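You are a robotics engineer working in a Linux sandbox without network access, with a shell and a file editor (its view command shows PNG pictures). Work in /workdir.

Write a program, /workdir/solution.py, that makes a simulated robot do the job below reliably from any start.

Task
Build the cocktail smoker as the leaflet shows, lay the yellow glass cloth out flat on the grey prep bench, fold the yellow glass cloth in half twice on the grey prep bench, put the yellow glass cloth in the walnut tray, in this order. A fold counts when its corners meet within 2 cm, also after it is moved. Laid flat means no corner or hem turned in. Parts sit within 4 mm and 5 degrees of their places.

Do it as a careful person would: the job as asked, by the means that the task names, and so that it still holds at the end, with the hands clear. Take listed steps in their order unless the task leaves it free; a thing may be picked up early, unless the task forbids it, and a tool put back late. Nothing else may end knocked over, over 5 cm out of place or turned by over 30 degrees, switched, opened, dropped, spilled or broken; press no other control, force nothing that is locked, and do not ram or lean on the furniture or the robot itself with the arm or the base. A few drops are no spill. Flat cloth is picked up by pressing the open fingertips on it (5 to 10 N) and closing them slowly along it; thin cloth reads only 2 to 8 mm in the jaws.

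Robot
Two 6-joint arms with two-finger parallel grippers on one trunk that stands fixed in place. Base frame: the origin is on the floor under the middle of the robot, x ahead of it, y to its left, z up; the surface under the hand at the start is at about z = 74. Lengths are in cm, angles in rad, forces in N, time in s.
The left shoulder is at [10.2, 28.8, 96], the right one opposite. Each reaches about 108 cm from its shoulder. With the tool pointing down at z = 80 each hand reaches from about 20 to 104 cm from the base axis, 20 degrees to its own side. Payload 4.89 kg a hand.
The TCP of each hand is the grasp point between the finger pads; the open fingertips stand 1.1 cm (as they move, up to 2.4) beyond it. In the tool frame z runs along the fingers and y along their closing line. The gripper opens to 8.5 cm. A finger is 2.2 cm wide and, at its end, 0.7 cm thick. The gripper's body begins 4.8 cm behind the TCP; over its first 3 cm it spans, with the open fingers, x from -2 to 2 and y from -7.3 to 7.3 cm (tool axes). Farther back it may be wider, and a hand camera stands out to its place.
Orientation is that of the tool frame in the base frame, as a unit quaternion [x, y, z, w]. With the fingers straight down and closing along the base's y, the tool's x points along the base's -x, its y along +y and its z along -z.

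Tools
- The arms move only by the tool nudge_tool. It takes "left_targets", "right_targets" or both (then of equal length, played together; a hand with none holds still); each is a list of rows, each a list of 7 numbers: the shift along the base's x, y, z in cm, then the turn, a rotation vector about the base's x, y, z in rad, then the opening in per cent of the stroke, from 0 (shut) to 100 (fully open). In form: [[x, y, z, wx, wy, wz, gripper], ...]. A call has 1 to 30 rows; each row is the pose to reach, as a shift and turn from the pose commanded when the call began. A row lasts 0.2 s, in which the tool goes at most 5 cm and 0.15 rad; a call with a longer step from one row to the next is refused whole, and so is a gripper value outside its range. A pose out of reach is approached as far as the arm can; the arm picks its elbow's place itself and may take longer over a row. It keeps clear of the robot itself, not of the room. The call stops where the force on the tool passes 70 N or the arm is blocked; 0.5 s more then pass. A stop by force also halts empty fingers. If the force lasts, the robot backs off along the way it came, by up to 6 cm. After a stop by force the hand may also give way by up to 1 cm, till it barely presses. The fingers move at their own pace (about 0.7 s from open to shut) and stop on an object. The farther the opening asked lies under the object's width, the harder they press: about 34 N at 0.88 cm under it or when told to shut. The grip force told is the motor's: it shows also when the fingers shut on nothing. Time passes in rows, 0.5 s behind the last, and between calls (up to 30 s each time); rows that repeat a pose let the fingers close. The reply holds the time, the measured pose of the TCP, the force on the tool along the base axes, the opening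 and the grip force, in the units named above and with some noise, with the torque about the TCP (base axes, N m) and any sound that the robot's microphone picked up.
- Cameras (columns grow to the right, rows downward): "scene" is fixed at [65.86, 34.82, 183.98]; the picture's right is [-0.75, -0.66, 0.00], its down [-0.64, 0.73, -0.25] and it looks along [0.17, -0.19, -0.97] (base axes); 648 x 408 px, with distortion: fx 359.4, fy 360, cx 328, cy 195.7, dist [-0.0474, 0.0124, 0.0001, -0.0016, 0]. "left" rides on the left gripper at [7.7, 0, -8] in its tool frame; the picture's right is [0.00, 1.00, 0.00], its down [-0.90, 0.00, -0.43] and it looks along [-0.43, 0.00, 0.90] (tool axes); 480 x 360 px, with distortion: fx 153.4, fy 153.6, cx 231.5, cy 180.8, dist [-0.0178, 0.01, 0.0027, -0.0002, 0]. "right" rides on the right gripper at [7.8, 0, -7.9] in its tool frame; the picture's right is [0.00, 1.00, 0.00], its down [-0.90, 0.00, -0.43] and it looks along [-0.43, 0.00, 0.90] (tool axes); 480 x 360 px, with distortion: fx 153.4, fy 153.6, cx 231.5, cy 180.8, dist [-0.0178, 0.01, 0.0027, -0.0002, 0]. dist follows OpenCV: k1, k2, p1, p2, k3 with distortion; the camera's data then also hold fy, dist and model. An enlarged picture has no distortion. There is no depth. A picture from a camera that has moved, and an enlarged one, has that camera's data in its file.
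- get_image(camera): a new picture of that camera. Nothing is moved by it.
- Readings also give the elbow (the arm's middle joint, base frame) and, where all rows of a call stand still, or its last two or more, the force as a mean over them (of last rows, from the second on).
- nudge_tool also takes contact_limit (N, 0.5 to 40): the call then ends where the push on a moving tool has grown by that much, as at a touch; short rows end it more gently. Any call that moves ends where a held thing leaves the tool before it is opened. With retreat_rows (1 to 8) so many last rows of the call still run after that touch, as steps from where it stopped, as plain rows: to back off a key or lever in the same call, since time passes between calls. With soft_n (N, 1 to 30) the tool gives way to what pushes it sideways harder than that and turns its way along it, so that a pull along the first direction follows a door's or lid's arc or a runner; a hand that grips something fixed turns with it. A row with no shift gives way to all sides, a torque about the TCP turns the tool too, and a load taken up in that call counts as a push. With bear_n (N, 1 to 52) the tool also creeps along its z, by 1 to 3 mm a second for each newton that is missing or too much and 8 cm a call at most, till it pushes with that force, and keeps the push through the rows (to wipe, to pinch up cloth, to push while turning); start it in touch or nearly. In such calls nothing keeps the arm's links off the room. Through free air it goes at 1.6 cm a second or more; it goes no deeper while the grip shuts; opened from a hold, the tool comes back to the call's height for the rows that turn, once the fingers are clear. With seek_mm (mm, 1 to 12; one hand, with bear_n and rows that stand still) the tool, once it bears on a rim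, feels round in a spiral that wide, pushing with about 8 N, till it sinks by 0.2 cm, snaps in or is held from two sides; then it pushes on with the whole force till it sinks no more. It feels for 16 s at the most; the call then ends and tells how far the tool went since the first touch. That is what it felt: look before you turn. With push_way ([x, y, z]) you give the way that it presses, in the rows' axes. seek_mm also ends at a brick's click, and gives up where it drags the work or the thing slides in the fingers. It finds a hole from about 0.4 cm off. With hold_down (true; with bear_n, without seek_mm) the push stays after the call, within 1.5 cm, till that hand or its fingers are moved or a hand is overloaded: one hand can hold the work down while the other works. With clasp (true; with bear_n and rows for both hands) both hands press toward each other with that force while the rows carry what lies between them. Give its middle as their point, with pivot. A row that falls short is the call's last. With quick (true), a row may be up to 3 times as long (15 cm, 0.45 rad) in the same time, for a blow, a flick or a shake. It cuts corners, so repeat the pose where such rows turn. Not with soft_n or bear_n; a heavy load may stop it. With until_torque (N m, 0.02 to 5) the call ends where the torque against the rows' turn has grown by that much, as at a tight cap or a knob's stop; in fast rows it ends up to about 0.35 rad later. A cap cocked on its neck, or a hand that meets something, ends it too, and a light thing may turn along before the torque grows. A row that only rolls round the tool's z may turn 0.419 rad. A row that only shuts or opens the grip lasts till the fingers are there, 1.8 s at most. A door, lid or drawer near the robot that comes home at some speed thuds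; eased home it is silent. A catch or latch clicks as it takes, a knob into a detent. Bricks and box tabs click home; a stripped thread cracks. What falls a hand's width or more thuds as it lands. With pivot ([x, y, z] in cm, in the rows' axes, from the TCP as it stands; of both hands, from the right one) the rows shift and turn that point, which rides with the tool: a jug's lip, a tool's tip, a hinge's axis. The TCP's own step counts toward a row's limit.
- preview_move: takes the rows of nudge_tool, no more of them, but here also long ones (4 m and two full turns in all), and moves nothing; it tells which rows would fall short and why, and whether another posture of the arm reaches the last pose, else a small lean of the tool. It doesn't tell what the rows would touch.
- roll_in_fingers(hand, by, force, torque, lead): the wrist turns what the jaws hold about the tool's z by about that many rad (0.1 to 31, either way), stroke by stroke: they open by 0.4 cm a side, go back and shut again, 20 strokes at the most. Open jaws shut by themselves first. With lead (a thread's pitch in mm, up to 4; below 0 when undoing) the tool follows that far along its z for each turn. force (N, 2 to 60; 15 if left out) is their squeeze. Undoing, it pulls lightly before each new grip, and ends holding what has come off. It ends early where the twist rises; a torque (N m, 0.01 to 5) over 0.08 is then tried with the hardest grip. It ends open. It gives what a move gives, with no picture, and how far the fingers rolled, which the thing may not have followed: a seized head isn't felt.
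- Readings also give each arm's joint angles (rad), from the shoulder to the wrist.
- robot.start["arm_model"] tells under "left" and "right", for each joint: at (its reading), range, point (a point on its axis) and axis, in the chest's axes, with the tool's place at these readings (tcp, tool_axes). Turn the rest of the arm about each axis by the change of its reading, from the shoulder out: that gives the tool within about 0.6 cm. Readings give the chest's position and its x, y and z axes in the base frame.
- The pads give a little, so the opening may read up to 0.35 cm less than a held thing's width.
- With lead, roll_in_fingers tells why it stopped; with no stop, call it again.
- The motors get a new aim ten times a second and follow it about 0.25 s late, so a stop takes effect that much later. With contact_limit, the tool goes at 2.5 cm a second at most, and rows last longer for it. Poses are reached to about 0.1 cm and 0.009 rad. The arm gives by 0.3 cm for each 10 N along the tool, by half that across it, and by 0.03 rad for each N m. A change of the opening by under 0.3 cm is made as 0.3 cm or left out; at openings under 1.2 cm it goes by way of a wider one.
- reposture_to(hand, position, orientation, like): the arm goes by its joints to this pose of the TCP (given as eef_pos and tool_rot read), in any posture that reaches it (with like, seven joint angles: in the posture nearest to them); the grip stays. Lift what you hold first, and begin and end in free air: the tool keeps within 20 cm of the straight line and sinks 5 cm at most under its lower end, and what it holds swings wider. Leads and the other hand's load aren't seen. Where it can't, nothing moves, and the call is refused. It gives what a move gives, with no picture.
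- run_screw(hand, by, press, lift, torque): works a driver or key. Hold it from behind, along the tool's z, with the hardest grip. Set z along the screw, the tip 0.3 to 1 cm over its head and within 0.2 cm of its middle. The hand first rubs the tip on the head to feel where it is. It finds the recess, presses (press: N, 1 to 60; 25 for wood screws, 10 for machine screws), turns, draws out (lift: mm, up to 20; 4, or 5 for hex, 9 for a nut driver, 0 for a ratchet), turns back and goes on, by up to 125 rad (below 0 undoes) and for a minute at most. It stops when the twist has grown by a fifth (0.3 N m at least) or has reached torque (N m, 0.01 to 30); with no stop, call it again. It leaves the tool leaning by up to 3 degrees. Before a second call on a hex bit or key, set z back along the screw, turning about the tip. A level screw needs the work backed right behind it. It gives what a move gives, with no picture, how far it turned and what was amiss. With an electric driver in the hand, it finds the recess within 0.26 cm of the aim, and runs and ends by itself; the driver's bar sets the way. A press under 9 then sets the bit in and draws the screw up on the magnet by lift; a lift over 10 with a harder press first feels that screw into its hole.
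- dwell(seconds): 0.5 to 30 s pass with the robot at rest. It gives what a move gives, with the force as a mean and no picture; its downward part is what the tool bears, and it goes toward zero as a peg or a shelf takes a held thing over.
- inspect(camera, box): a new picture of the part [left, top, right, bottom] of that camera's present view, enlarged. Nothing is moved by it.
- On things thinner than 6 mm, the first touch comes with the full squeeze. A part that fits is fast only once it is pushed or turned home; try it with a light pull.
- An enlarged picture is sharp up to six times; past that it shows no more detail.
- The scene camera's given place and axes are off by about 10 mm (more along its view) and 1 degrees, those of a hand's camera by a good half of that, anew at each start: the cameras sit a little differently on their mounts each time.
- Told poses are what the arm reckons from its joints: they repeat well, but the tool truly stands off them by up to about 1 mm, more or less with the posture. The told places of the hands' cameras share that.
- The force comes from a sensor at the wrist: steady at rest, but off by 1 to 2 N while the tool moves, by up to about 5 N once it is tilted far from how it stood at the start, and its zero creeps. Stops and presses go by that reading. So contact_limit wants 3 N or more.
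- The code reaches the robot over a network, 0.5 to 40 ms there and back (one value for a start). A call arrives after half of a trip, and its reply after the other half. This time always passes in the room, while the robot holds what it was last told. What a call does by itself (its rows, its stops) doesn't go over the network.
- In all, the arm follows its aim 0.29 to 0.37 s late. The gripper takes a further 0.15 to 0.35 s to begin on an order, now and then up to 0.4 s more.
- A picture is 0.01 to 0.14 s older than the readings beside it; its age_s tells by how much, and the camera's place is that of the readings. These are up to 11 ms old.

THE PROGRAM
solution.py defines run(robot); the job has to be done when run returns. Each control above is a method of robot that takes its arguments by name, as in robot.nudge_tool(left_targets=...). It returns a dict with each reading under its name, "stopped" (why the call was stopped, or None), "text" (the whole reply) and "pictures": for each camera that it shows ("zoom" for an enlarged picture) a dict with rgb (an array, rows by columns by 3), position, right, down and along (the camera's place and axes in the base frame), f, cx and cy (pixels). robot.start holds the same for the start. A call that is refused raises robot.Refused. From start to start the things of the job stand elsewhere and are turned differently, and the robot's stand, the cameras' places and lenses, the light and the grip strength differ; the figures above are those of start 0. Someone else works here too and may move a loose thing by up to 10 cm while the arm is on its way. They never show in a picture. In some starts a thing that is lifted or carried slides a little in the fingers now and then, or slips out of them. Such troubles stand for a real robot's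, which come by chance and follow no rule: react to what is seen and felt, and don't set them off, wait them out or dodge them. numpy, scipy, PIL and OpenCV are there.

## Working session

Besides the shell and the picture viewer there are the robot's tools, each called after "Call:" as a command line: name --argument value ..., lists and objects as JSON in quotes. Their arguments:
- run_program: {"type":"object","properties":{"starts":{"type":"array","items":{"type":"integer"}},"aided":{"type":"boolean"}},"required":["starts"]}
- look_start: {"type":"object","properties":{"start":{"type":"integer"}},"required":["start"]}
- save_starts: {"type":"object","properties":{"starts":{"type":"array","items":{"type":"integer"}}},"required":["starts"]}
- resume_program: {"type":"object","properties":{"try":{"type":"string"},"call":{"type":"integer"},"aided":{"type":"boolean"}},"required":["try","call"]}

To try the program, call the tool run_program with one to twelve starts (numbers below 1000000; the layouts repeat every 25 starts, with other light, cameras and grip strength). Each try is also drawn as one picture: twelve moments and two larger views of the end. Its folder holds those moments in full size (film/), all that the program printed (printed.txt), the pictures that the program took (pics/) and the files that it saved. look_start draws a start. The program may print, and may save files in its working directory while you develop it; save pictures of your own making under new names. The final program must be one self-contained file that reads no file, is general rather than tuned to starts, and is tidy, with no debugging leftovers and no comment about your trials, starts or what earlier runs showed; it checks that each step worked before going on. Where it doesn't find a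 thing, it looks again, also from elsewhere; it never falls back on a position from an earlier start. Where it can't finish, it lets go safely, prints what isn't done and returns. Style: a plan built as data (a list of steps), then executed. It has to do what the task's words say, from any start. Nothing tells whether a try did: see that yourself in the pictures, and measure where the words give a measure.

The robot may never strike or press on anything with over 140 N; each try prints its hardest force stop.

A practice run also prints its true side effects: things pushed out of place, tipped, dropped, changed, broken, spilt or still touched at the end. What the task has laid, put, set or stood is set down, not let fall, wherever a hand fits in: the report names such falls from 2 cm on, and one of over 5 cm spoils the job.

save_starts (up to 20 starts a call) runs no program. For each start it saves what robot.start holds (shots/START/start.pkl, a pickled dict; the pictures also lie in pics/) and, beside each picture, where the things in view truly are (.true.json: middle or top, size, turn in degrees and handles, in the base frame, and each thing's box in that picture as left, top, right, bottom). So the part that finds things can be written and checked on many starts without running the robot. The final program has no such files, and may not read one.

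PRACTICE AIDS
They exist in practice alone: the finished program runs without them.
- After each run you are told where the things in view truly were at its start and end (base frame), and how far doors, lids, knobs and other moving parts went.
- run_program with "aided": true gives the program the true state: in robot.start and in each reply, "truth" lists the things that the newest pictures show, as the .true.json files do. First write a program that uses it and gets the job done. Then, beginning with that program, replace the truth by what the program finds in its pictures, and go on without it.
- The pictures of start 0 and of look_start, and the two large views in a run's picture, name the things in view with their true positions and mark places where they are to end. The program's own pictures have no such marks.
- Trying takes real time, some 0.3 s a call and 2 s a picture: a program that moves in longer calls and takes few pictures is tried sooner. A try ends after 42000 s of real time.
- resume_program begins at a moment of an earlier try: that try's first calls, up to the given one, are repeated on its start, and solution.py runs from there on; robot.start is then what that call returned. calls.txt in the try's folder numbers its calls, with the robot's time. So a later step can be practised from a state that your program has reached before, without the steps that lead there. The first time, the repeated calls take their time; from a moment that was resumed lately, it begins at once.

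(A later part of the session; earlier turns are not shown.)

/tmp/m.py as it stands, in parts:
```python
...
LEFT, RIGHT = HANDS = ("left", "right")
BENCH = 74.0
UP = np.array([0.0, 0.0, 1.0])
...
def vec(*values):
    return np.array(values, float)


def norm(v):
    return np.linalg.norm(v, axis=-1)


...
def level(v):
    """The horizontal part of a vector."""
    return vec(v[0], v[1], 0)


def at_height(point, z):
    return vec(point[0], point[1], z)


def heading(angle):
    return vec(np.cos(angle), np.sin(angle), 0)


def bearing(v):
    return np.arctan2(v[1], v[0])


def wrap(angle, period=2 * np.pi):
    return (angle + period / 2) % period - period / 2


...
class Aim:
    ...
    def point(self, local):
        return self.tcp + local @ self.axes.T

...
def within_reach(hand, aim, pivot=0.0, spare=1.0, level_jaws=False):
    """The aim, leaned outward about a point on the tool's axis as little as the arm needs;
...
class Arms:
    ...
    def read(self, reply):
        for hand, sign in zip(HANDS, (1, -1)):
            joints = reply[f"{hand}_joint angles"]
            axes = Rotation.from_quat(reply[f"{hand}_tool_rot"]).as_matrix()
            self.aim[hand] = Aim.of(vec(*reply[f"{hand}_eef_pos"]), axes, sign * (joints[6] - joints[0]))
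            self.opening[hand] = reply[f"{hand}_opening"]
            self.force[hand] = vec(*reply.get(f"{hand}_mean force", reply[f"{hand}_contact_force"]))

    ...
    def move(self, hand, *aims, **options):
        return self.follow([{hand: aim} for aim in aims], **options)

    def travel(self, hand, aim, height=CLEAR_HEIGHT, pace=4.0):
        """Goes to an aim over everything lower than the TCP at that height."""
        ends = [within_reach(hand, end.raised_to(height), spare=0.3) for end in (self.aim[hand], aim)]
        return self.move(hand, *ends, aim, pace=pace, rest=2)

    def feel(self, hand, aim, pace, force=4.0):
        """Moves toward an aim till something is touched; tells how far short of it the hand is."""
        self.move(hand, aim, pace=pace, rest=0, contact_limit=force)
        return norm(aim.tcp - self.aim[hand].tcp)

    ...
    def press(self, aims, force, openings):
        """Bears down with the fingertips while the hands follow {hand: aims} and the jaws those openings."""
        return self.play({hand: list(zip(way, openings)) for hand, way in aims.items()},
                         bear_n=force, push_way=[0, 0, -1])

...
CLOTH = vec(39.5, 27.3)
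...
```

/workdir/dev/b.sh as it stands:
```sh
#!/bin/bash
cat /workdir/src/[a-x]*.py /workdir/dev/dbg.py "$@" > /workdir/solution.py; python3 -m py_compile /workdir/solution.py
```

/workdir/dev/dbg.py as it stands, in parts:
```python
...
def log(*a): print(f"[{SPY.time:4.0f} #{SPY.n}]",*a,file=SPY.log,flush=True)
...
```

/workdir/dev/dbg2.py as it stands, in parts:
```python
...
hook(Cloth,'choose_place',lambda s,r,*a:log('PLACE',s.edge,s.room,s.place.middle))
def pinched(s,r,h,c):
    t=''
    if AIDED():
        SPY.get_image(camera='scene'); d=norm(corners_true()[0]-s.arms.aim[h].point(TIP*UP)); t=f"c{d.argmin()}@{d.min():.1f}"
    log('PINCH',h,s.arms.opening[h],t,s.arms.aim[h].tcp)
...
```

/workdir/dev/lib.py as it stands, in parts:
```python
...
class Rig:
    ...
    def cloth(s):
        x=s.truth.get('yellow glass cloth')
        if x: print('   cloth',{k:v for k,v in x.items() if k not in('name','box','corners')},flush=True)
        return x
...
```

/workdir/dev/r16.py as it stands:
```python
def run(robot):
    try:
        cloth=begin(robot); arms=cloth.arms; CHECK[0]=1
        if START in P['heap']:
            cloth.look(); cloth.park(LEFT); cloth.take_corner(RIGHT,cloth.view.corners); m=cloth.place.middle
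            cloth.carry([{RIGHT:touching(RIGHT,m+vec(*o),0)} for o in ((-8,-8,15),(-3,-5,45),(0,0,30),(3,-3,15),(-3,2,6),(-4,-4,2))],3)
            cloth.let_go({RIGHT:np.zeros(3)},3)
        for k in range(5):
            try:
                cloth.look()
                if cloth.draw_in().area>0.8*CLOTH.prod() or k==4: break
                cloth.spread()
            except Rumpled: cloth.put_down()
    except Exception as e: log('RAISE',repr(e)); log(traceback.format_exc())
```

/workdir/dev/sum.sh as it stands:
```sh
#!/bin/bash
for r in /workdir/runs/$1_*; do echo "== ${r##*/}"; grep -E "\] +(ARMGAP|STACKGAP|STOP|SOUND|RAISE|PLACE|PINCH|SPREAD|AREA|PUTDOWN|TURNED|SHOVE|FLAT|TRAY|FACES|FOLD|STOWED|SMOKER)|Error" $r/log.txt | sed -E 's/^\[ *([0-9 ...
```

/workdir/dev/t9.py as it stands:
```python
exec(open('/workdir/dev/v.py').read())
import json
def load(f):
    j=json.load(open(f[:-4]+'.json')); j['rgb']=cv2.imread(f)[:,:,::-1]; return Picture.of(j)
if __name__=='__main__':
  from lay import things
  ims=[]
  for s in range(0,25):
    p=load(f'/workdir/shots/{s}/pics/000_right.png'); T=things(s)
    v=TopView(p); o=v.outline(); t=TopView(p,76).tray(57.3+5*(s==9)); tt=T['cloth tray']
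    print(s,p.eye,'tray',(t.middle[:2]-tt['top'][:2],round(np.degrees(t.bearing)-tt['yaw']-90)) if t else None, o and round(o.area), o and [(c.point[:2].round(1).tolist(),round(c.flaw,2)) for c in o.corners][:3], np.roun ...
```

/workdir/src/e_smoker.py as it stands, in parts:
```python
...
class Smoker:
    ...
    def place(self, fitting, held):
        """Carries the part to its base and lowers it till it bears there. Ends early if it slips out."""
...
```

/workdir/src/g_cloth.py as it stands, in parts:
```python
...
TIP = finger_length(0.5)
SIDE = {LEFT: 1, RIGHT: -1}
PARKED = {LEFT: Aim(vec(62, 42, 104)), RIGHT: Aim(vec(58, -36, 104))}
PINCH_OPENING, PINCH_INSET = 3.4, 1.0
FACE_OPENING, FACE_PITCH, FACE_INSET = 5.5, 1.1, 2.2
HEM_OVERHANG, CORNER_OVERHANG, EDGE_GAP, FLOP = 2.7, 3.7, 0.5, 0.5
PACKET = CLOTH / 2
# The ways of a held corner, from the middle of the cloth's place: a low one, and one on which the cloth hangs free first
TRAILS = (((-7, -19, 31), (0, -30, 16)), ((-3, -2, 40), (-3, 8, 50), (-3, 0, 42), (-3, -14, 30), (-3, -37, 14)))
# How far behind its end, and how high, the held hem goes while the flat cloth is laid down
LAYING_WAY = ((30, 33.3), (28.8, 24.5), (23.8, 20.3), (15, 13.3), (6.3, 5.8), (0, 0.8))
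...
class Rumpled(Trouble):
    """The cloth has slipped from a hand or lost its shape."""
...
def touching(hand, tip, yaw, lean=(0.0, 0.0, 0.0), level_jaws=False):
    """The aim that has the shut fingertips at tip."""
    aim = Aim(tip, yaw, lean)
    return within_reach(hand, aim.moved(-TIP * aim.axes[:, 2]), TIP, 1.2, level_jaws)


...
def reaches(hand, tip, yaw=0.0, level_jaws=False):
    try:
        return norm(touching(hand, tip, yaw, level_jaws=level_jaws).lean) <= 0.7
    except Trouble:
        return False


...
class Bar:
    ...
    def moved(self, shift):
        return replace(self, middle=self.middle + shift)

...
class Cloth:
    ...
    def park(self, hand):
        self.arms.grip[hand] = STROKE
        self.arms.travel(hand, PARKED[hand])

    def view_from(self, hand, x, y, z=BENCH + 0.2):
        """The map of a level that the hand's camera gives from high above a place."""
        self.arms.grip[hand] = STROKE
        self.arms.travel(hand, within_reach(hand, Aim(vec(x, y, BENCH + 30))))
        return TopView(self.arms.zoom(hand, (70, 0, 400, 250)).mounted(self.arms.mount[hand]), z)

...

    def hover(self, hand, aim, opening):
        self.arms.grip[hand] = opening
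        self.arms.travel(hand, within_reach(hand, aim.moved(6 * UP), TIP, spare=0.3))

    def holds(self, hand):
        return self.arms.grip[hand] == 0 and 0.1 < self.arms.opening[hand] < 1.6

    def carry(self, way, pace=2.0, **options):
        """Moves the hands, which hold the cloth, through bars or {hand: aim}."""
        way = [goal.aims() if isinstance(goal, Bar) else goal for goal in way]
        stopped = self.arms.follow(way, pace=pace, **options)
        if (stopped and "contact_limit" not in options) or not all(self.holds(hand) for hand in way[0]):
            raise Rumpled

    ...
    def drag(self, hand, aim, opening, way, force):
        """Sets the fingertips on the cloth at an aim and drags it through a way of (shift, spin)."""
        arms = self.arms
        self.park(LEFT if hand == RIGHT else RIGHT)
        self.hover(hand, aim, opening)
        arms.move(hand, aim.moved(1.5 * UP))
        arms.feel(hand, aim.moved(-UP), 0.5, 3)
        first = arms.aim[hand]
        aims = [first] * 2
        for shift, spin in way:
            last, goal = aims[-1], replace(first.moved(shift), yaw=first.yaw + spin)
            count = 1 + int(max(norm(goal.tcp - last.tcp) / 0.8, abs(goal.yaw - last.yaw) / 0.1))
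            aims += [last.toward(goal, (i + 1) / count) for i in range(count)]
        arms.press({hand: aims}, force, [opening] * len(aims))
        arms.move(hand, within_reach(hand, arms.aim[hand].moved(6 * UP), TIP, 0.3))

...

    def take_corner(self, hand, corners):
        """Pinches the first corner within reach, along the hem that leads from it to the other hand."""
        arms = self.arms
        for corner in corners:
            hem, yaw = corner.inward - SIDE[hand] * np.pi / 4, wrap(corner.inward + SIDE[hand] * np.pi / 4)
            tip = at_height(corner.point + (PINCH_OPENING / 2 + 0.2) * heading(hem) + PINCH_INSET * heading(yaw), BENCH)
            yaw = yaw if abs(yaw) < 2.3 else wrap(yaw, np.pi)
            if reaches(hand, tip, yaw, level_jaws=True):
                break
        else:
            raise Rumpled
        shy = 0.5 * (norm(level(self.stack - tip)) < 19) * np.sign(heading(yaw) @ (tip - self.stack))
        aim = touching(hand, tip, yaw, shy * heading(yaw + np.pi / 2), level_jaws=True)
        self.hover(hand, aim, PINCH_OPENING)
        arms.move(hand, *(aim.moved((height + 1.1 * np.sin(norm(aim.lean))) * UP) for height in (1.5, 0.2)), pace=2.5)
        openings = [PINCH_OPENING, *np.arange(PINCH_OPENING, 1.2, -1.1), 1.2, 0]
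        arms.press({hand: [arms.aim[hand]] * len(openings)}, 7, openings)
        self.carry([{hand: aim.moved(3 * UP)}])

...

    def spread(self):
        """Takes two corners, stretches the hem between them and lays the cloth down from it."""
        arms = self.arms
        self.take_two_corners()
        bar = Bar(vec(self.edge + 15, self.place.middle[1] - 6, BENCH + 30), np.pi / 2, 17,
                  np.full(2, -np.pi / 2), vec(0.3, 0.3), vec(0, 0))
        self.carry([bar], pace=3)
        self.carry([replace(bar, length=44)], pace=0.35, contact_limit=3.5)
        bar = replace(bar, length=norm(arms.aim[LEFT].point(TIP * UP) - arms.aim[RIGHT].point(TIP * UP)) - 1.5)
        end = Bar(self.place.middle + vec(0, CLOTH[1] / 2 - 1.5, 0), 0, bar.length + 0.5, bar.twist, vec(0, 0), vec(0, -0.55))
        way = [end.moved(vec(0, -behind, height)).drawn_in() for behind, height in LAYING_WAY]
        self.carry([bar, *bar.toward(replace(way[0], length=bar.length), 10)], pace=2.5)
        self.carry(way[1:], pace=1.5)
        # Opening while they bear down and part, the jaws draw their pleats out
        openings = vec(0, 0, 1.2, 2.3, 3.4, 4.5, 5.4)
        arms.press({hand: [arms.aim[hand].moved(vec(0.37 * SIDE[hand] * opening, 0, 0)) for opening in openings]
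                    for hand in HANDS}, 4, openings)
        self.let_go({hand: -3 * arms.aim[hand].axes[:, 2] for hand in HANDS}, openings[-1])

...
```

Call:
run_program --starts '[9,6,0,1,10,4,5]' --aided true

```text
start 9: the program ran to its end; ended at 88 s after 33 calls; force stops 0; side effects: none; picture: runs/057_start9/film.png
truly, at the start (base frame, cm): serving slate middle [71.8, 42.8, 75.1], turned -59.0 degrees; small rocks glass middle [94.7, 63.1, 77.8], turned -27.0 degrees; oak smoker top middle [95.9, 38.7, 76.6], turned 148.0 degrees; steel burner cup middle [86.5, 59.1, 76.2], turned 89.0 degrees; dark smoker lid middle [85.5, 39.4, 75.7], turned -90.0 degrees; yellow glass cloth middle [86.9, 13.8, 76.0], its own corners [[89.1, 5.0, 74.1], [77.7, 12.9, 74.4], [75.1, 9.4, 74.4], [100.0, 17.2, 74.1]], 34% lying open; grey prep bench top [101.8, 17.3, 74.0], turned -90.0 degrees; cloth tray top [80.0, -20.4, 74.6], turned -89.0 degrees; walnut tray middle [80.0, -20.4, 75.3], turned -89.0 degrees
truly, at the end (base frame, cm): serving slate middle [71.8, 42.8, 75.1], turned -59.0 degrees; small rocks glass middle [94.7, 63.1, 77.8], turned -27.0 degrees; oak smoker top middle [95.9, 38.7, 76.6], turned 148.0 degrees; steel burner cup middle [86.5, 59.1, 76.2], turned 89.0 degrees; dark smoker lid middle [85.5, 39.4, 75.7], turned -90.0 degrees; yellow glass cloth middle [84.5, 9.6, 74.1], its own corners [[104.5, -3.2, 74.1], [65.0, -3.8, 74.1], [65.9, 23.2, 74.4], [102.6, 23.1, 74.1]], 98% lying open; grey prep bench top [101.8, 17.3, 74.0], turned -90.0 degrees; cloth tray top [80.0, -20.4, 74.6], turned -89.0 degrees; small white bowl middle [70.3, -47.2, 75.4], turned 180.0 degrees; walnut tray middle [80.0, -20.4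, 75.3], turned -89.0 degrees; cedar block middle [83.3, -54.2, 78.9], turned -90.0 degrees

start 6: the program ran to its end; ended at 317 s after 117 calls; force stops 0; side effects: none; picture: runs/057_start6/film.png
truly, at the start (base frame, cm): serving slate middle [65.1, 29.4, 75.1], turned 158.0 degrees; small rocks glass middle [94.0, 46.1, 78.4], turned 126.0 degrees; oak smoker top middle [90.8, 28.7, 77.0], turned -131.0 degrees; steel burner cup middle [82.8, 42.3, 76.2], turned 160.0 degrees; dark smoker lid middle [79.0, 29.3, 75.9], turned 24.0 degrees; yellow glass cloth middle [81.9, -1.3, 76.0], its own corners [[84.1, -10.0, 74.1], [72.7, -2.2, 74.4], [70.1, -5.6, 74.4], [95.0, 2.1, 74.1]], 34% lying open; grey prep bench top [96.8, 2.3, 74.0], turned -90.0 degrees; cloth tray top [76.7, -34.6, 74.6], turned -86.0 degrees; walnut tray middle [76.7, -34.6, 75.3], turned -86.0 degrees; smoker board middle [84.8, 36.4, 74.4], turned -99.0 degrees
truly, at the end (base frame, cm): serving slate middle [65.1, 29.4, 75.1], turned 158.0 degrees; small rocks glass middle [94.0, 46.1, 78.4], turned 126.0 degrees; oak smoker top middle [90.8, 28.7, 77.0], turned -131.0 degrees; steel burner cup middle [82.8, 42.3, 76.2], turned 160.0 degrees; dark smoker lid middle [79.0, 29.3, 75.9], turned 24.0 degrees; yellow glass cloth middle [77.0, -14.5, 75.5], its own corners [[74.5, -3.7, 74.3], [75.5, -21.0, 74.1], [74.0, -34.2, 75.3], [63.3, -7.4, 74.1]], 41% lying open; grey prep bench top [96.8, 2.3, 74.0], turned -90.0 degrees; cloth tray top [76.7, -34.6, 74.6], turned -86.0 degrees; walnut tray middle [76.7, -34.6, 75.3], turned -86.0 degrees; small white bowl middle [65.3, -62.2, 75.4], turned 180.0 degrees; smoker board middle [84.8, 36.4,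 74.4], turned -99.0 degrees

start 0: the program ran to its end; ended at 364 s after 129 calls; force stops 0; side effects: none; picture: runs/057_start0/film.png
truly, at the start (base frame, cm): serving slate middle [67.6, 31.7, 75.1], turned -116.0 degrees; small rocks glass middle [90.2, 48.8, 77.8], turned -44.0 degrees; oak smoker top middle [93.7, 28.8, 77.0], turned -179.0 degrees; steel burner cup middle [84.3, 37.9, 76.2], turned -179.0 degrees; dark smoker lid middle [83.4, 31.5, 75.9], turned 87.0 degrees; yellow glass cloth middle [81.9, -1.3, 76.0], its own corners [[84.1, -10.0, 74.1], [72.7, -2.2, 74.4], [70.1, -5.6, 74.4], [95.0, 2.1, 74.1]], 34% lying open; grey prep bench top [96.8, 2.3, 74.0], turned -90.0 degrees; cloth tray top [75.5, -36.6, 74.6], turned -86.0 degrees; walnut tray middle [75.5, -36.6, 75.3], turned -86.0 degrees; smoker board middle [89.4, 33.5, 74.4], turned -89.0 degrees
truly, at the end (base frame, cm): serving slate middle [67.6, 31.7, 75.1], turned -116.0 degrees; small rocks glass middle [90.2, 48.8, 77.8], turned -44.0 degrees; oak smoker top middle [93.7, 28.8, 77.0], turned -179.0 degrees; steel burner cup middle [84.3, 37.9, 76.2], turned -179.0 degrees; dark smoker lid middle [83.4, 31.5, 75.9], turned 87.0 degrees; yellow glass cloth middle [70.0, 12.9, 75.4], its own corners [[60.3, -3.2, 75.3], [71.7, 15.1, 74.1], [91.1, 19.3, 74.9], [62.0, 20.5, 74.3]], 30% lying open; grey prep bench top [96.8, 2.3, 74.0], turned -90.0 degrees; cloth tray top [75.5, -36.6, 74.6], turned -86.0 degrees; walnut tray middle [75.5, -36.6, 75.3], turned -86.0 degrees; small white bowl middle [65.3, -62.2, 75.4], turned 180.0 degrees; smoker board middle [89.4, 33.5, 74.4], turned -89.0 degrees

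start 1: the program ran to its end; ended at 459 s after 161 calls; force stops 0; side effects: none; picture: runs/057_start1/film.png
truly, at the start (base frame, cm): serving slate middle [66.4, 44.3, 75.1], turned 167.0 degrees; small rocks glass middle [85.7, 58.8, 77.8], turned 95.0 degrees; oak smoker top middle [90.9, 35.4, 77.0], turned -159.0 degrees; steel burner cup middle [80.4, 49.0, 76.2], turned -144.0 degrees; dark smoker lid middle [80.7, 42.1, 75.9], turned 68.0 degrees; yellow glass cloth middle [81.9, 8.7, 76.0], its own corners [[84.1, 0.0, 74.1], [72.7, 7.8, 74.4], [70.1, 4.4, 74.4], [95.0, 12.1, 74.1]], 34% lying open; grey prep bench top [96.8, 12.3, 74.0], turned -90.0 degrees; cloth tray top [76.2, -19.1, 74.6], turned -80.0 degrees; walnut tray middle [76.2, -19.1, 75.3], turned -80.0 degrees
truly, at the end (base frame, cm): serving slate middle [66.4, 44.3, 75.1], turned 167.0 degrees; small rocks glass middle [85.7, 58.8, 77.8], turned 95.0 degrees; oak smoker top middle [90.9, 35.4, 77.0], turned -159.0 degrees; steel burner cup middle [80.4, 49.0, 76.2], turned -144.0 degrees; dark smoker lid middle [80.7, 42.1, 75.9], turned 68.0 degrees; yellow glass cloth middle [82.4, 19.1, 74.4], its own corners [[59.2, 23.5, 74.8], [90.8, 3.6, 74.1], [105.0, 25.9, 74.1], [74.6, 7.9, 74.8]], 59% lying open; grey prep bench top [96.8, 12.3, 74.0], turned -90.0 degrees; cloth tray top [76.2, -19.1, 74.6], turned -80.0 degrees; small white bowl middle [65.3, -52.2, 75.4], turned 180.0 degrees; walnut tray middle [76.2, -19.1, 75.3], turned -80.0 degrees; cedar block middle [78.3, -59.2, 78.9], turned -90.0 degrees; smoker board middle [86.8, 44.8, 74.4], turned -90.0 degrees

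start 10: the program ran to its end; ended at 372 s after 134 calls; force stops 1, the hardest at 130 N; side effects: none; picture: runs/057_start10/film.png
truly, at the start (base frame, cm): serving slate middle [67.2, 53.3, 75.1], turned 4.0 degrees; small rocks glass middle [86.1, 63.8, 77.8], turned 22.0 degrees; oak smoker top middle [92.3, 42.7, 77.0], turned -8.0 degrees; steel burner cup middle [82.3, 48.8, 76.2], turned 99.0 degrees; dark smoker lid middle [82.5, 40.6, 75.9], turned -144.0 degrees; yellow glass cloth middle [81.9, 13.7, 76.0], its own corners [[84.1, 5.0, 74.1], [72.7, 12.8, 74.4], [70.1, 9.4, 74.4], [95.0, 17.1, 74.1]], 34% lying open; grey prep bench top [96.8, 17.3, 74.0], turned -90.0 degrees; cloth tray top [77.9, -20.2, 74.6], turned -97.0 degrees; smoker board middle [87.2, 47.0, 74.4], turned -97.0 degrees; walnut tray middle [77.9, -20.2, 75.3], turned -97.0 degrees
truly, at the end (base frame, cm): serving slate middle [67.2, 53.3, 75.1], turned 4.0 degrees; small rocks glass middle [86.1, 63.8, 77.8], turned 22.0 degrees; oak smoker top middle [92.3, 42.7, 77.0], turned -8.0 degrees; steel burner cup middle [82.3, 48.8, 76.2], turned 99.0 degrees; dark smoker lid middle [82.5, 40.6, 75.9], turned -144.0 degrees; yellow glass cloth middle [82.1, 16.0, 74.4], its own corners [[103.8, 23.1, 74.8], [70.6, 8.0, 74.1], [61.0, 15.1, 75.9], [94.6, 1.2, 74.6]], 58% lying open; grey prep bench top [96.8, 17.3, 74.0], turned -90.0 degrees; cloth tray top [78.3, -20.6, 74.6], turned -96.0 degrees; small white bowl middle [65.3, -47.2, 75.4], turned 180.0 degrees; cedar block middle [78.3, -54.2, 78.9], turned -90.0 degrees; walnut tray middle [78.3, -20.6, 75.3], turned -96.0 degrees; smoker board middle [87.2, 47.0, 74.4], turned -97.0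 degrees

start 4: the program ran to its end; ended at 326 s after 114 calls; force stops 0; side effects: none; picture: runs/057_start4/film.png
truly, at the start (base frame, cm): serving slate middle [65.4, 30.4, 75.1], turned 33.0 degrees; small rocks glass middle [93.4, 38.5, 78.7], turned 74.0 degrees; oak smoker top middle [96.1, 25.8, 76.7], turned 45.0 degrees; steel burner cup middle [82.5, 40.6, 76.2], turned 174.0 degrees; dark smoker lid middle [77.6, 27.8, 75.6], turned -9.0 degrees; yellow glass cloth middle [81.9, -1.3, 76.0], its own corners [[84.1, -10.0, 74.1], [72.7, -2.2, 74.4], [70.1, -5.6, 74.4], [95.0, 2.1, 74.1]], 34% lying open; grey prep bench top [96.8, 2.3, 74.0], turned -90.0 degrees; cloth tray top [77.4, -28.6, 74.6], turned -82.0 degrees; walnut tray middle [77.4, -28.6, 75.3], turned -82.0 degrees; smoker board middle [87.1, 35.7, 74.4], turned -96.0 degrees
truly, at the end (base frame, cm): serving slate middle [65.4, 30.4, 75.1], turned 33.0 degrees; small rocks glass middle [93.4, 38.5, 78.7], turned 74.0 degrees; oak smoker top middle [96.1, 25.8, 76.7], turned 45.0 degrees; steel burner cup middle [82.5, 40.6, 76.2], turned 174.0 degrees; dark smoker lid middle [77.6, 27.8, 75.6], turned -9.0 degrees; yellow glass cloth middle [78.1, 12.4, 75.2], its own corners [[88.8, 19.8, 74.1], [68.4, 3.2, 75.2], [66.5, 14.3, 74.1], [85.8, 18.6, 75.1]], 31% lying open; grey prep bench top [96.8, 2.3, 74.0], turned -90.0 degrees; cloth tray top [77.6, -28.5, 74.6], turned -82.0 degrees; walnut tray middle [77.6, -28.5, 75.3], turned -82.0 degrees; small white bowl middle [65.3, -62.2, 75.4], turned 180.0 degrees

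start 5: the program ran to its end; ended at 450 s after 150 calls; force stops 0; side effects: none; picture: runs/057_start5/film.png
truly, at the start (base frame, cm): serving slate middle [66.8, 45.9, 75.1], turned -16.0 degrees; small rocks glass middle [88.9, 48.5, 78.7], turned -53.0 degrees; oak smoker top middle [95.8, 37.4, 76.7], turned -62.0 degrees; steel burner cup middle [79.6, 45.6, 76.2], turned -107.0 degrees; dark smoker lid middle [85.6, 35.7, 75.9], turned 155.0 degrees; yellow glass cloth middle [81.9, 8.7, 76.0], its own corners [[84.1, 0.0, 74.1], [72.7, 7.8, 74.4], [70.1, 4.4, 74.4], [95.0, 12.1, 74.1]], 34% lying open; grey prep bench top [96.8, 12.3, 74.0], turned -90.0 degrees; cloth tray top [74.5, -30.6, 74.6], turned -93.0 degrees
truly, at the end (base frame, cm): serving slate middle [66.8, 45.9, 75.1], turned -16.0 degrees; small rocks glass middle [88.9, 48.5, 78.7], turned -53.0 degrees; oak smoker top middle [95.8, 37.4, 76.7], turned -62.0 degrees; steel burner cup middle [79.6, 45.6, 76.2], turned -107.0 degrees; dark smoker lid middle [85.6, 35.7, 75.9], turned 155.0 degrees; yellow glass cloth middle [80.5, 13.3, 74.3], its own corners [[59.4, 23.0, 74.9], [92.6, 14.1, 74.3], [102.9, 6.2, 74.9], [65.5, -3.1, 74.1]], 84% lying open; grey prep bench top [96.8, 12.3, 74.0], turned -90.0 degrees; cloth tray top [74.5, -30.6, 74.6], turned -93.0 degrees; small white bowl middle [65.3, -52.2, 75.4], turned 180.0 degrees; walnut tray middle [74.5, -30.6, 75.3], turned -93.0 degrees; cedar block middle [78.3, -59.2, 78.9], turned -90.0 degrees; smoker board middle [86.0, 43.8, 74.4], turned -93.0 degrees
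```

```bash
cd /workdir; dev/sum.sh 057 60 | sed 's/SHOVE[^;]*;/sh;/g' | cut -c1-900
```

```text
== 057_start0
pr0.35c2@0.7;AREA 228;pr0.15c2@2.1;RAISE take_corner Rumpled('the cloth slipped or lost its sha;RAISE spread Rumpled('the cloth slipped or lost its shape');PUTDOWN {'left': 0.0, 'right': 0.15};AREA 245;pr0.25c0@8.6;RAISE take_corner Rumpled('the cloth slipped or lost its sha;RAISE spread Rumpled('the cloth slipped or lost its shape');PUTDOWN {'left': 8.53, 'right': 0.25};AREA 180;pr0.45c2@9.0;RAISE take_corner Rumpled('the cloth slipped or lost its sha;RAISE spread Rumpled('the cloth slipped or lost its shape');PUTDOWN {'left': 8.53, 'right': 0.35};AREA 211;pr0.33c1@6.0;ARMGAP (1.3, 'grip', 'grip');pl0.2c2@2.0;SPREAD;AREA 296;
== 057_start1
pr0.27c2@0.8;AREA 189;pr0.2c3@3.3;pl0.14c2@2.8;STOP stopped in row 11 (left hand): the held thing left the ;RAISE spread Rumpled('the cloth slipped or lost its shape');PUTDOWN {'left': 0.03, 'right': 0.17};AREA 279;pr0.31c3@4.4;pl0.27c1@0.8;SPREAD;AREA 579;pr0.27c0@0.7;pl0.24c1@3.3;SPREAD;AREA 523;pr0.27c0@1.7;pl0.27c2@0.9;ARMGAP (3.2, 'elbow', 'cam');ARMGAP (3.4, 'elbow', 'cam');ARMGAP (3.4, 'elbow', 'cam');ARMGAP (0.4, 'elbow', 'cam');ARMGAP (1.5, 'elbow', 'cam');SPREAD;ARMGAP (2.7, 'elbow', 'cam');sh;AREA 616;
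== 057_start10
pr0.28c2@0.8;AREA 187;pr0.28c2@2.4;RAISE take_corner Rumpled('the cloth slipped or lost its sha;RAISE spread Rumpled('the cloth slipped or lost its shape');PUTDOWN {'left': 0.0, 'right': 0.28};AREA 266;pr0.32c0@7.0;STOP stopped in row 4 (left hand): the force on the tool pas;RAISE take_corner Rumpled('the cloth slipped or lost its sha;RAISE spread Rumpled('the cloth slipped or lost its shape');PUTDOWN {'left': 0.0, 'right': 0.32};AREA 250;pr0.38c3@6.8;pl0.28c0@1.0;ARMGAP (3.3, 'elbow', 'cam');SPREAD;sh;AREA 615;RAISE take_corner Rumpled('the cloth slipped or lost its sha;RAISE spread Rumpled('the cloth slipped or lost its shape');PUTDOWN {'left': 8.47, 'right': 0.0};AREA 618;
== 057_start4
pr0.24c2@0.4;AREA 179;pr0.32c0@6.0;pl0.24c3@0.8;SPREAD;AREA 341;RAISE take_corner Rumpled('the cloth slipped or lost its sha;RAISE spread Rumpled('the cloth slipped or lost its shape');PUTDOWN {'left': 8.51, 'right': 0.08};AREA 338;pr0.13c0@3.3;RAISE spread Rumpled('the cloth slipped or lost its shape');PUTDOWN {'left': 8.51, 'right': 0.08};AREA 408;pr0.45c2@4.9;pl0.29c0@4.1;SPREAD;AREA 328;
== 057_start5
pr0.27c2@0.3;AREA 189;pr0.32c0@6.7;ARMGAP (2.3, 'grip', 'grip');pl0.23c1@3.5;SPREAD;AREA 575;pr0.23c2@0.7;STOP stopped in row 3 (left hand): the held thing left the t;RAISE take_corner Rumpled('the cloth slipped or lost its sha;RAISE spread Rumpled('the cloth slipped or lost its shape');PUTDOWN {'left': 0.04, 'right': 0.21};AREA 304;pr0.23c0@7.2;pl0.21c2@3.6;SPREAD;AREA 486;pr0.27c0@1.1;pl0.17c2@7.7;SPREAD;AREA 894;
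== 057_start6
AREA 373;pr0.25c2@0.6;pl0.25c3@1.9;RAISE spread Rumpled('the cloth slipped or lost its shape');PUTDOWN {'left': 0.0, 'right': 0.25};AREA 273;pr0.65c1@6.4;RAISE take_corner Rumpled('the cloth slipped or lost its sha;RAISE spread Rumpled('the cloth slipped or lost its shape');PUTDOWN {'left': 0.03, 'right': 0.28};AREA 359;pr0.4c0@7.3;pl0.28c1@1.0;SPREAD;AREA 744;pr0.12c2@3.5;RAISE spread Rumpled('the cloth slipped or lost its shape');PUTDOWN {'left': 8.53, 'right': 0.09};AREA 430;
== 057_start9
AREA 369;pr0.27c2@1.0;pl0.23c3@1.1;SPREAD;AREA 1039;
```

```bash
cd /workdir; cut -c1-260 runs/057_start6/log.txt | head -12; echo; grep -B3 -A2 "STOP" runs/057_start10/log.txt | cut -c1-280; sed -n 1,3p runs/057_start6/calls.txt | cut -c1-200; grep -n nudge runs/057_start6/calls.txt | sed -n 14,22p | cut -c1-220
```

```text
[   6 #2] look area 373 box [81.54 -0.14] -0.25 [20.12 18.86] m3.18 [([70.1, -5.9], 1.9), ([95.0, 2.1], 2.7), ([75.7, -10.0], 3.7)] TRUE ([[84.1, -10.0, 74.1], [72.7, -2.2, 74.4], [70.1, -5.6, 74.4], [95.0, 2.1, 74.1]], 0.34)
[   6 #2] AREA 373
[  20 #7] PINCH right 0.25 c2@0.6 [70.99 -4.04 79.05]
[  30 #10] look area 620 box [ 81.12 -20.07] -1.45 [38.09 17.49] m6.23 [([68.5, -2.1], 0.9), ([91.7, -41.5], 3.5), ([89.2, -4.8], 8.1)] TRUE ([[87.8, -9.3, 74.1], [75.3, -19.0, 74.1], [78.8, -26.1, 89.9], [68.5, -2.0, 74.1]], 0.38)
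[  43 #14] PINCH left 0.25 c3@1.9 [69.78 -3.79 79.06]
[  58 #17] RAISE spread Rumpled('the cloth slipped or lost its shape')
[  58 #17] PUTDOWN {'left': 0.0, 'right': 0.25}
[  92 #29] look area 273 box [89.51  5.53] 0.12 [14.26  7.88] m15.66 [([91.7, -2.4], 5.6), ([66.9, 4.5], 6.0), ([83.9, -2.9], 13.8)] TRUE ([[83.0, 8.9, 74.1], [83.5, -2.8, 74.1], [66.9, 3.8, 74.1], [79.4, 3.6, 74.1]], 0.26)
[  92 #29] AREA 273
[ 107 #34] PINCH right 0.65 c1@6.4 [89.86 -1.63 79.09]
[ 118 #37] look area 277 box [ 77.67 -24.29] -1.09 [14.99  7.72] m12.20 [([73.3, -14.9], 2.9), ([89.3, -40.6], 3.7), ([82.7, -14.0], 6.6), ([86.1, -16.4], 7.4)] TRUE ([[76.3, -20.7, 75.9], [80.7, -23.6, 84.8], [75.8, -22.2, 79.5], [82.3, -13.8, 74.1]], 0.18)
[ 135 #41] look area 386 box [ 79.64 -25.2 ] 1.52 [20.58 18.47] m4.79 [([86.7, -39.0], 2.3), ([68.0, -21.3], 2.8), ([87.9, -10.1], 5.1), ([91.5, -14.2], 8.4)] TRUE ([[79.9, -16.4, 75.5], [78.4, -29.6, 83.6], [76.9, -17.6, 74.4], [87.9, -10.1, 74.5]], 0.27)

[ 158 #47] PINCH right 0.32 c0@7.0 [81.8  16.66 78.86]
[ 169 #50] look area 406 box [ 80.96 -18.89] -1.21 [32.81 12.8 ] m7.04 [([93.6, -36.9], 3.1), ([66.4, -5.9], 3.6), ([80.9, -9.6], 11.9)] TRUE ([[67.0, -5.6, 74.1], [83.8, -13.8, 75.1], [81.4, -20.7, 75.1], [78.7, -17.8, 74.7]], 0.26)
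[ 185 #54] look area 272 box [ 77.03 -21.71] -0.14 [17.25 14.61] m5.81 [([85.2, -32.8], 3.0), ([85.5, -27.3], 5.4), ([68.7, -7.1], 5.9)] TRUE ([[69.0, -6.1, 76.7], [82.4, -16.0, 74.7], [77.8, -26.1, 74.7], [76.6, -21.4, 74.7]], 0.27)
[ 191 #56]    STOP stopped in row 4 (left hand): the force on the tool passed its limit at 130 N (the readings are from after the stop); the commanded pose is now the me
[ 194 #58] RAISE take_corner Rumpled('the cloth slipped or lost its shape')
[ 194 #58] RAISE spread Rumpled('the cloth slipped or lost its shape')
1 0.0 s get_image
2 0.1 s get_image
3 2.8 s nudge_tool
19:19 43.4 s nudge_tool
21:21 46.4 s nudge_tool
22:22 52.6 s nudge_tool
23:23 57.9 s nudge_tool
24:24 59.8 s nudge_tool
25:25 62.3 s nudge_tool
26:26 63.4 s nudge_tool
27:27 69.1 s nudge_tool
28:28 75.9 s nudge_tool
```

```bash
cd /workdir; python3 dev/tv.py 6 057_start6:0,1,2,3,4,5 057_start10:1,2,3,4,5,6 057_start0:1,2,3,4,5,6
```

```text
(no output)
```

View /workdir/view/a.png

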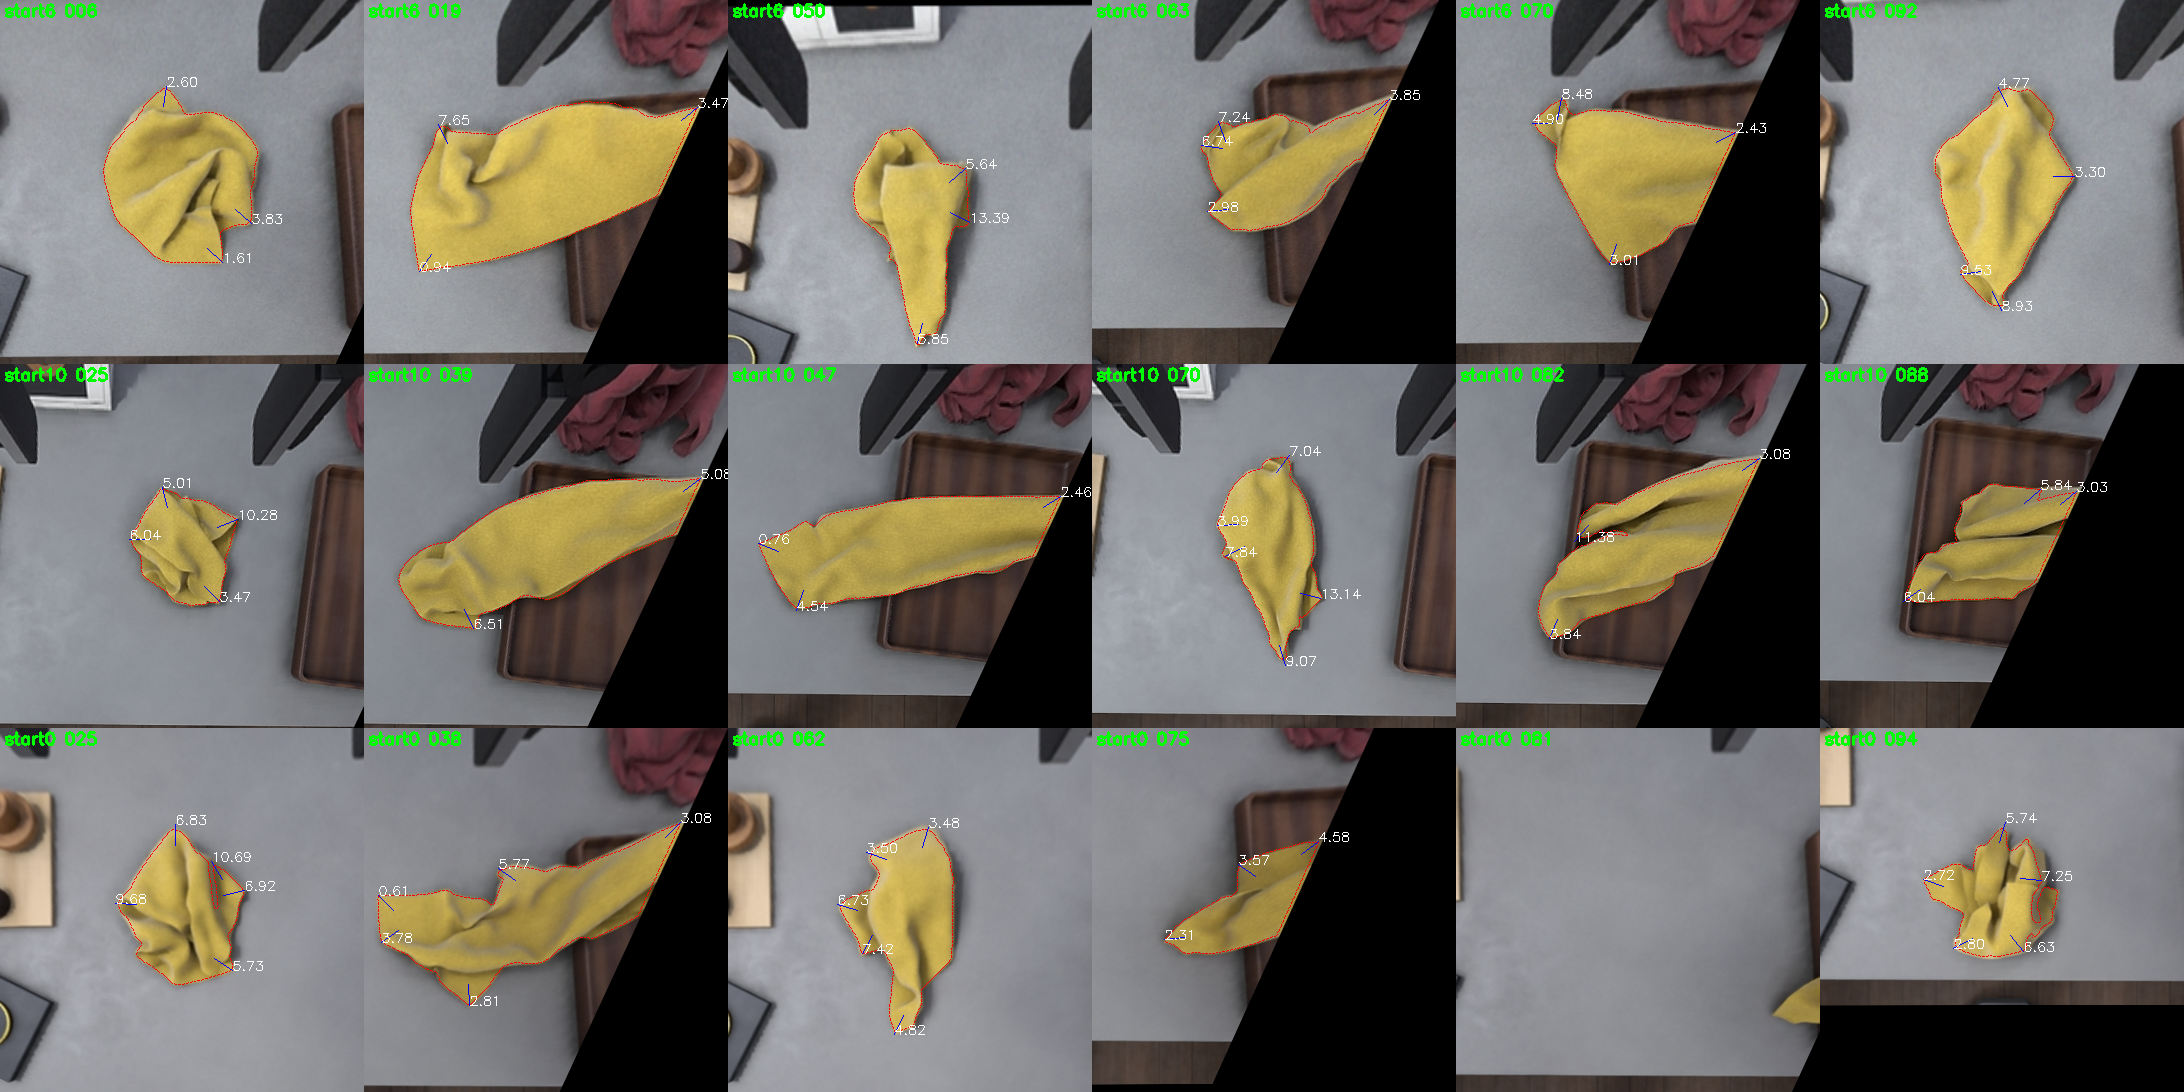

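```bash
cd /workdir; python3 - <<'EOF'
p='src/g_cloth.py'; s=open(p).read()
def rep(a,b,n=1):
    global s
    assert s.count(a)==n,(a,s.count(a)); s=s.replace(a,b)
def swap(a,b,new):
    global s
    i=s.index(a); j=s.index(b,i); s=s[:i]+new+s[j:]
rep("PINCH_OPENING, PINCH_INSET = 3.4, 1.0\n","HEAP_PINCH, FLAT_PINCH, PINCH_INSET = 3.8, 4.4, 1.1\n")
swap("# The ways of a held corner","# How far behind its end,","""# Ways of a held corner, from the middle of the cloth's place; on the high one the cloth hangs free first
LOW_TRAIL = ((-7, -19, 31), (0, -30, 16))
HIGH_TRAIL = ((-3, -2, 40), (-3, 8, 50), (-3, 4, 40), (-3, -6, 22), (-3, -25, 13))
""")
swap("    def hover(self","    def holds(",'''    def come_down(self, hand, aim, opening):
        """Brings the fingertips just above an aim on the bench; where they meet something higher, they rise again."""
        self.arms.grip[hand] = opening
        above = within_reach(hand, aim.moved(4.5 * UP), TIP, spare=0.3)
        self.arms.travel(hand, above.moved(1.5 * UP))
        self.arms.move(hand, above, pace=1, rest=2)
        if self.arms.feel(hand, aim, 0.5, 6) > 1.2:
            self.arms.move(hand, above)
            raise Rumpled

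''')
rep("""        self.hover(hand, aim, opening)
        arms.move(hand, aim.moved(1.5 * UP))
""","""        self.come_down(hand, aim.moved(1.5 * UP), opening)
""")
swap("    def take_corner(self","    def spread(",'''    def take_corner(self, hand, corners, opening):
        """Pinches the first corner within reach, along the hem that leads from it to the other hand.
        Tells whether it is held."""
        arms = self.arms
        for corner in corners:
            hem, yaw = corner.inward - SIDE[hand] * np.pi / 4, wrap(corner.inward + SIDE[hand] * np.pi / 4)
            tip = at_height(corner.point + (opening / 2 + 0.2) * heading(hem) + PINCH_INSET * heading(yaw), BENCH)
            yaw = yaw if abs(yaw) < 2.3 else wrap(yaw, np.pi)
            if reaches(hand, tip, yaw, level_jaws=True):
                break
        else:
            return False
        shy = 0.5 * (norm(level(self.stack - tip)) < 19) * np.sign(heading(yaw) @ (tip - self.stack))
        aim = touching(hand, tip, yaw, shy * heading(yaw + np.pi / 2), level_jaws=True)
        self.come_down(hand, aim.moved((0.2 + 1.1 * np.sin(norm(aim.lean))) * UP), opening)
        openings = [opening, *np.arange(opening, 1.25, -1.1), 1.2, 0]
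        arms.press({hand: [arms.aim[hand]] * len(openings)}, 7, openings)
        arms.move(hand, aim.moved(3 * UP), pace=2, rest=2)
        return self.holds(hand)

    def take_two_corners(self):
        """Takes one corner, trails the cloth from it and takes with the other hand a corner whose hem leads there."""
        arms, middle = self.arms, self.place.middle

        def doubt(corner):
            line = arms.aim[RIGHT].tcp - corner.point
            astray = abs(abs(wrap(corner.inward - bearing(line))) - np.pi / 4)
            return corner.flaw + 4 * max(0, astray - 0.35) + 0.2 * max(0, 27 - norm(line))

        self.park(LEFT)
        if not self.take_corner(RIGHT, self.view.corners, HEAP_PINCH):
            raise Rumpled
        for trail, yaw, most_doubt in ((LOW_TRAIL, 0, 1.7), (HIGH_TRAIL, 0, 2.2), (HIGH_TRAIL, -1.5, np.inf)):
            self.park(LEFT)
            way = [touching(RIGHT, middle + shift, yaw, vec(0.3, 0, 0)) for shift in trail]
            self.carry([{RIGHT: aim} for aim in (arms.aim[RIGHT].moved(5 * UP), *way)], pace=3)
            view = self.view_from(LEFT, middle[0] - 4, middle[1] + 2)
            least_y = max(way[-1].tcp[1] + 15, self.room[0] + 1)
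            corners = [corner for corner in view.corners if corner.point[1] > least_y and doubt(corner) < most_doubt]
            if self.take_corner(LEFT, sorted(corners, key=doubt), FLAT_PINCH):
                return
        raise Rumpled

''')
rep("""        self.carry([replace(bar, length=44)], pace=0.35, contact_limit=3.5)
        bar = replace(bar, length=norm(arms.aim[LEFT].point(TIP * UP) - arms.aim[RIGHT].point(TIP * UP)) - 1.5)
""","""        self.carry([replace(bar, length=CLOTH[0] - 4)], pace=0.32, contact_limit=3.5)
        bar = replace(bar, length=norm(arms.aim[LEFT].point(TIP * UP) - arms.aim[RIGHT].point(TIP * UP)) - 1)
""")
open(p,'w').write(s)
p='dev/dbg2.py'; s=open(p).read()
rep("def pinched(s,r,h,c):\n","def pinched(s,r,h,c,o):\n    if s.arms.grip[h]: return log('PINCH',h,'9.9')\n")
open(p,'w').write(s)
p='dev/r16.py'; s=open(p).read()
rep("cloth.take_corner(RIGHT,cloth.view.corners)","cloth.take_corner(RIGHT,cloth.view.corners,3.8)")
open(p,'w').write(s)
p='dev/sum.sh'; s=open(p).read()
rep("s/^SLIDE.*/sl/;","s/^SLIDE.*/sl/; s/Rumpled.*//; s/^PUTDOWN.*/PD/;")
open(p,'w').write(s)
EOF
grep -h "PINCH left" -B1 runs/05[24]_*/log.txt | grep -o "\[(\[[0-9., -]*\]" | head -20 | tr '\n' ' '; grep -h PLACE runs/05[24]_*/log.txt | cut -c10-70
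```

```text
[([67.6, 3.4] [([65.8, 1.4] [([68.7, -4.2] [([67.7, 2.0] [([69.6, 0.0] [([65.1, 2.5] [([69.7, 3.6] [([70.5, -1.6] [([80.3, -25.3] [([81.3, 2.0] [([97.7, -36.0] [([95.9, -35.0] [([81.7, 0.4] [([69.4, -3.3] [([67.6, 2.7] [([68.9, 2.4] [([69.8, -0.6] [([67.4, -1.0] [([70.0, -0.8] [([87.8, 7.1]  PLACE 56.849999999999916 [-4.75 32.75] [79.1 12.4 74. ]
 PLACE 56.849999999999916 [-6.4 36.5] [79.1  10.75 74.  ]
 PLACE 56.849999999999916 [-23.2  21. ] [79.1   3.85 74.  ]
 PLACE 56.999999999999915 [-14.27  28.7 ] [79.25 10.   74.  ]
 PLACE 56.849999999999916 [-25.16  23.3 ] [79.1   6.15 74.  ]
 PLACE 56.69999999999992 [-14.2  33.8] [78.95 10.   74.  ]
 PLACE 56.849999999999916 [-16.15  27.  ] [79.1   9.85 74.  ]
 PLACE 61.79999999999987 [-7.6 34.3] [84.05 10.   74.  ]
 PLACE 56.69999999999992 [-23.2  21. ] [78.95  3.85 74.  ]
 PLACE 56.999999999999915 [-12.4  27.2] [79.25 10.   74.  ]
 PLACE 56.849999999999916 [-14.3  28.7] [79.1 10.  74. ]
 PLACE 56.849999999999916 [-25.18  23.45] [79.1  6.3 74. ]
 PLACE 56.849999999999916 [-16.15  27.  ] [79.1   9.85 74.  ]
 PLACE 61.79999999999987 [-7.6 34.3] [84.05 10.   74.  ]
```

```bash
cd /workdir; python3 - <<'EOF'
p='src/g_cloth.py'; s=open(p).read()
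a="""        self.arms.travel(hand, above.moved(1.5 * UP))
        self.arms.move(hand, above, pace=1, rest=2)
"""
assert a in s
s=s.replace(a,"        self.arms.travel(hand, above)\n")
open(p,'w').write(s)
EOF
echo '{"quick":1,"heap":[0,1,10,4]}' > dev/par.json; dev/b.sh dev/r4.py dev/dbg2.py dev/r16.py
```

```text
(no output)
```

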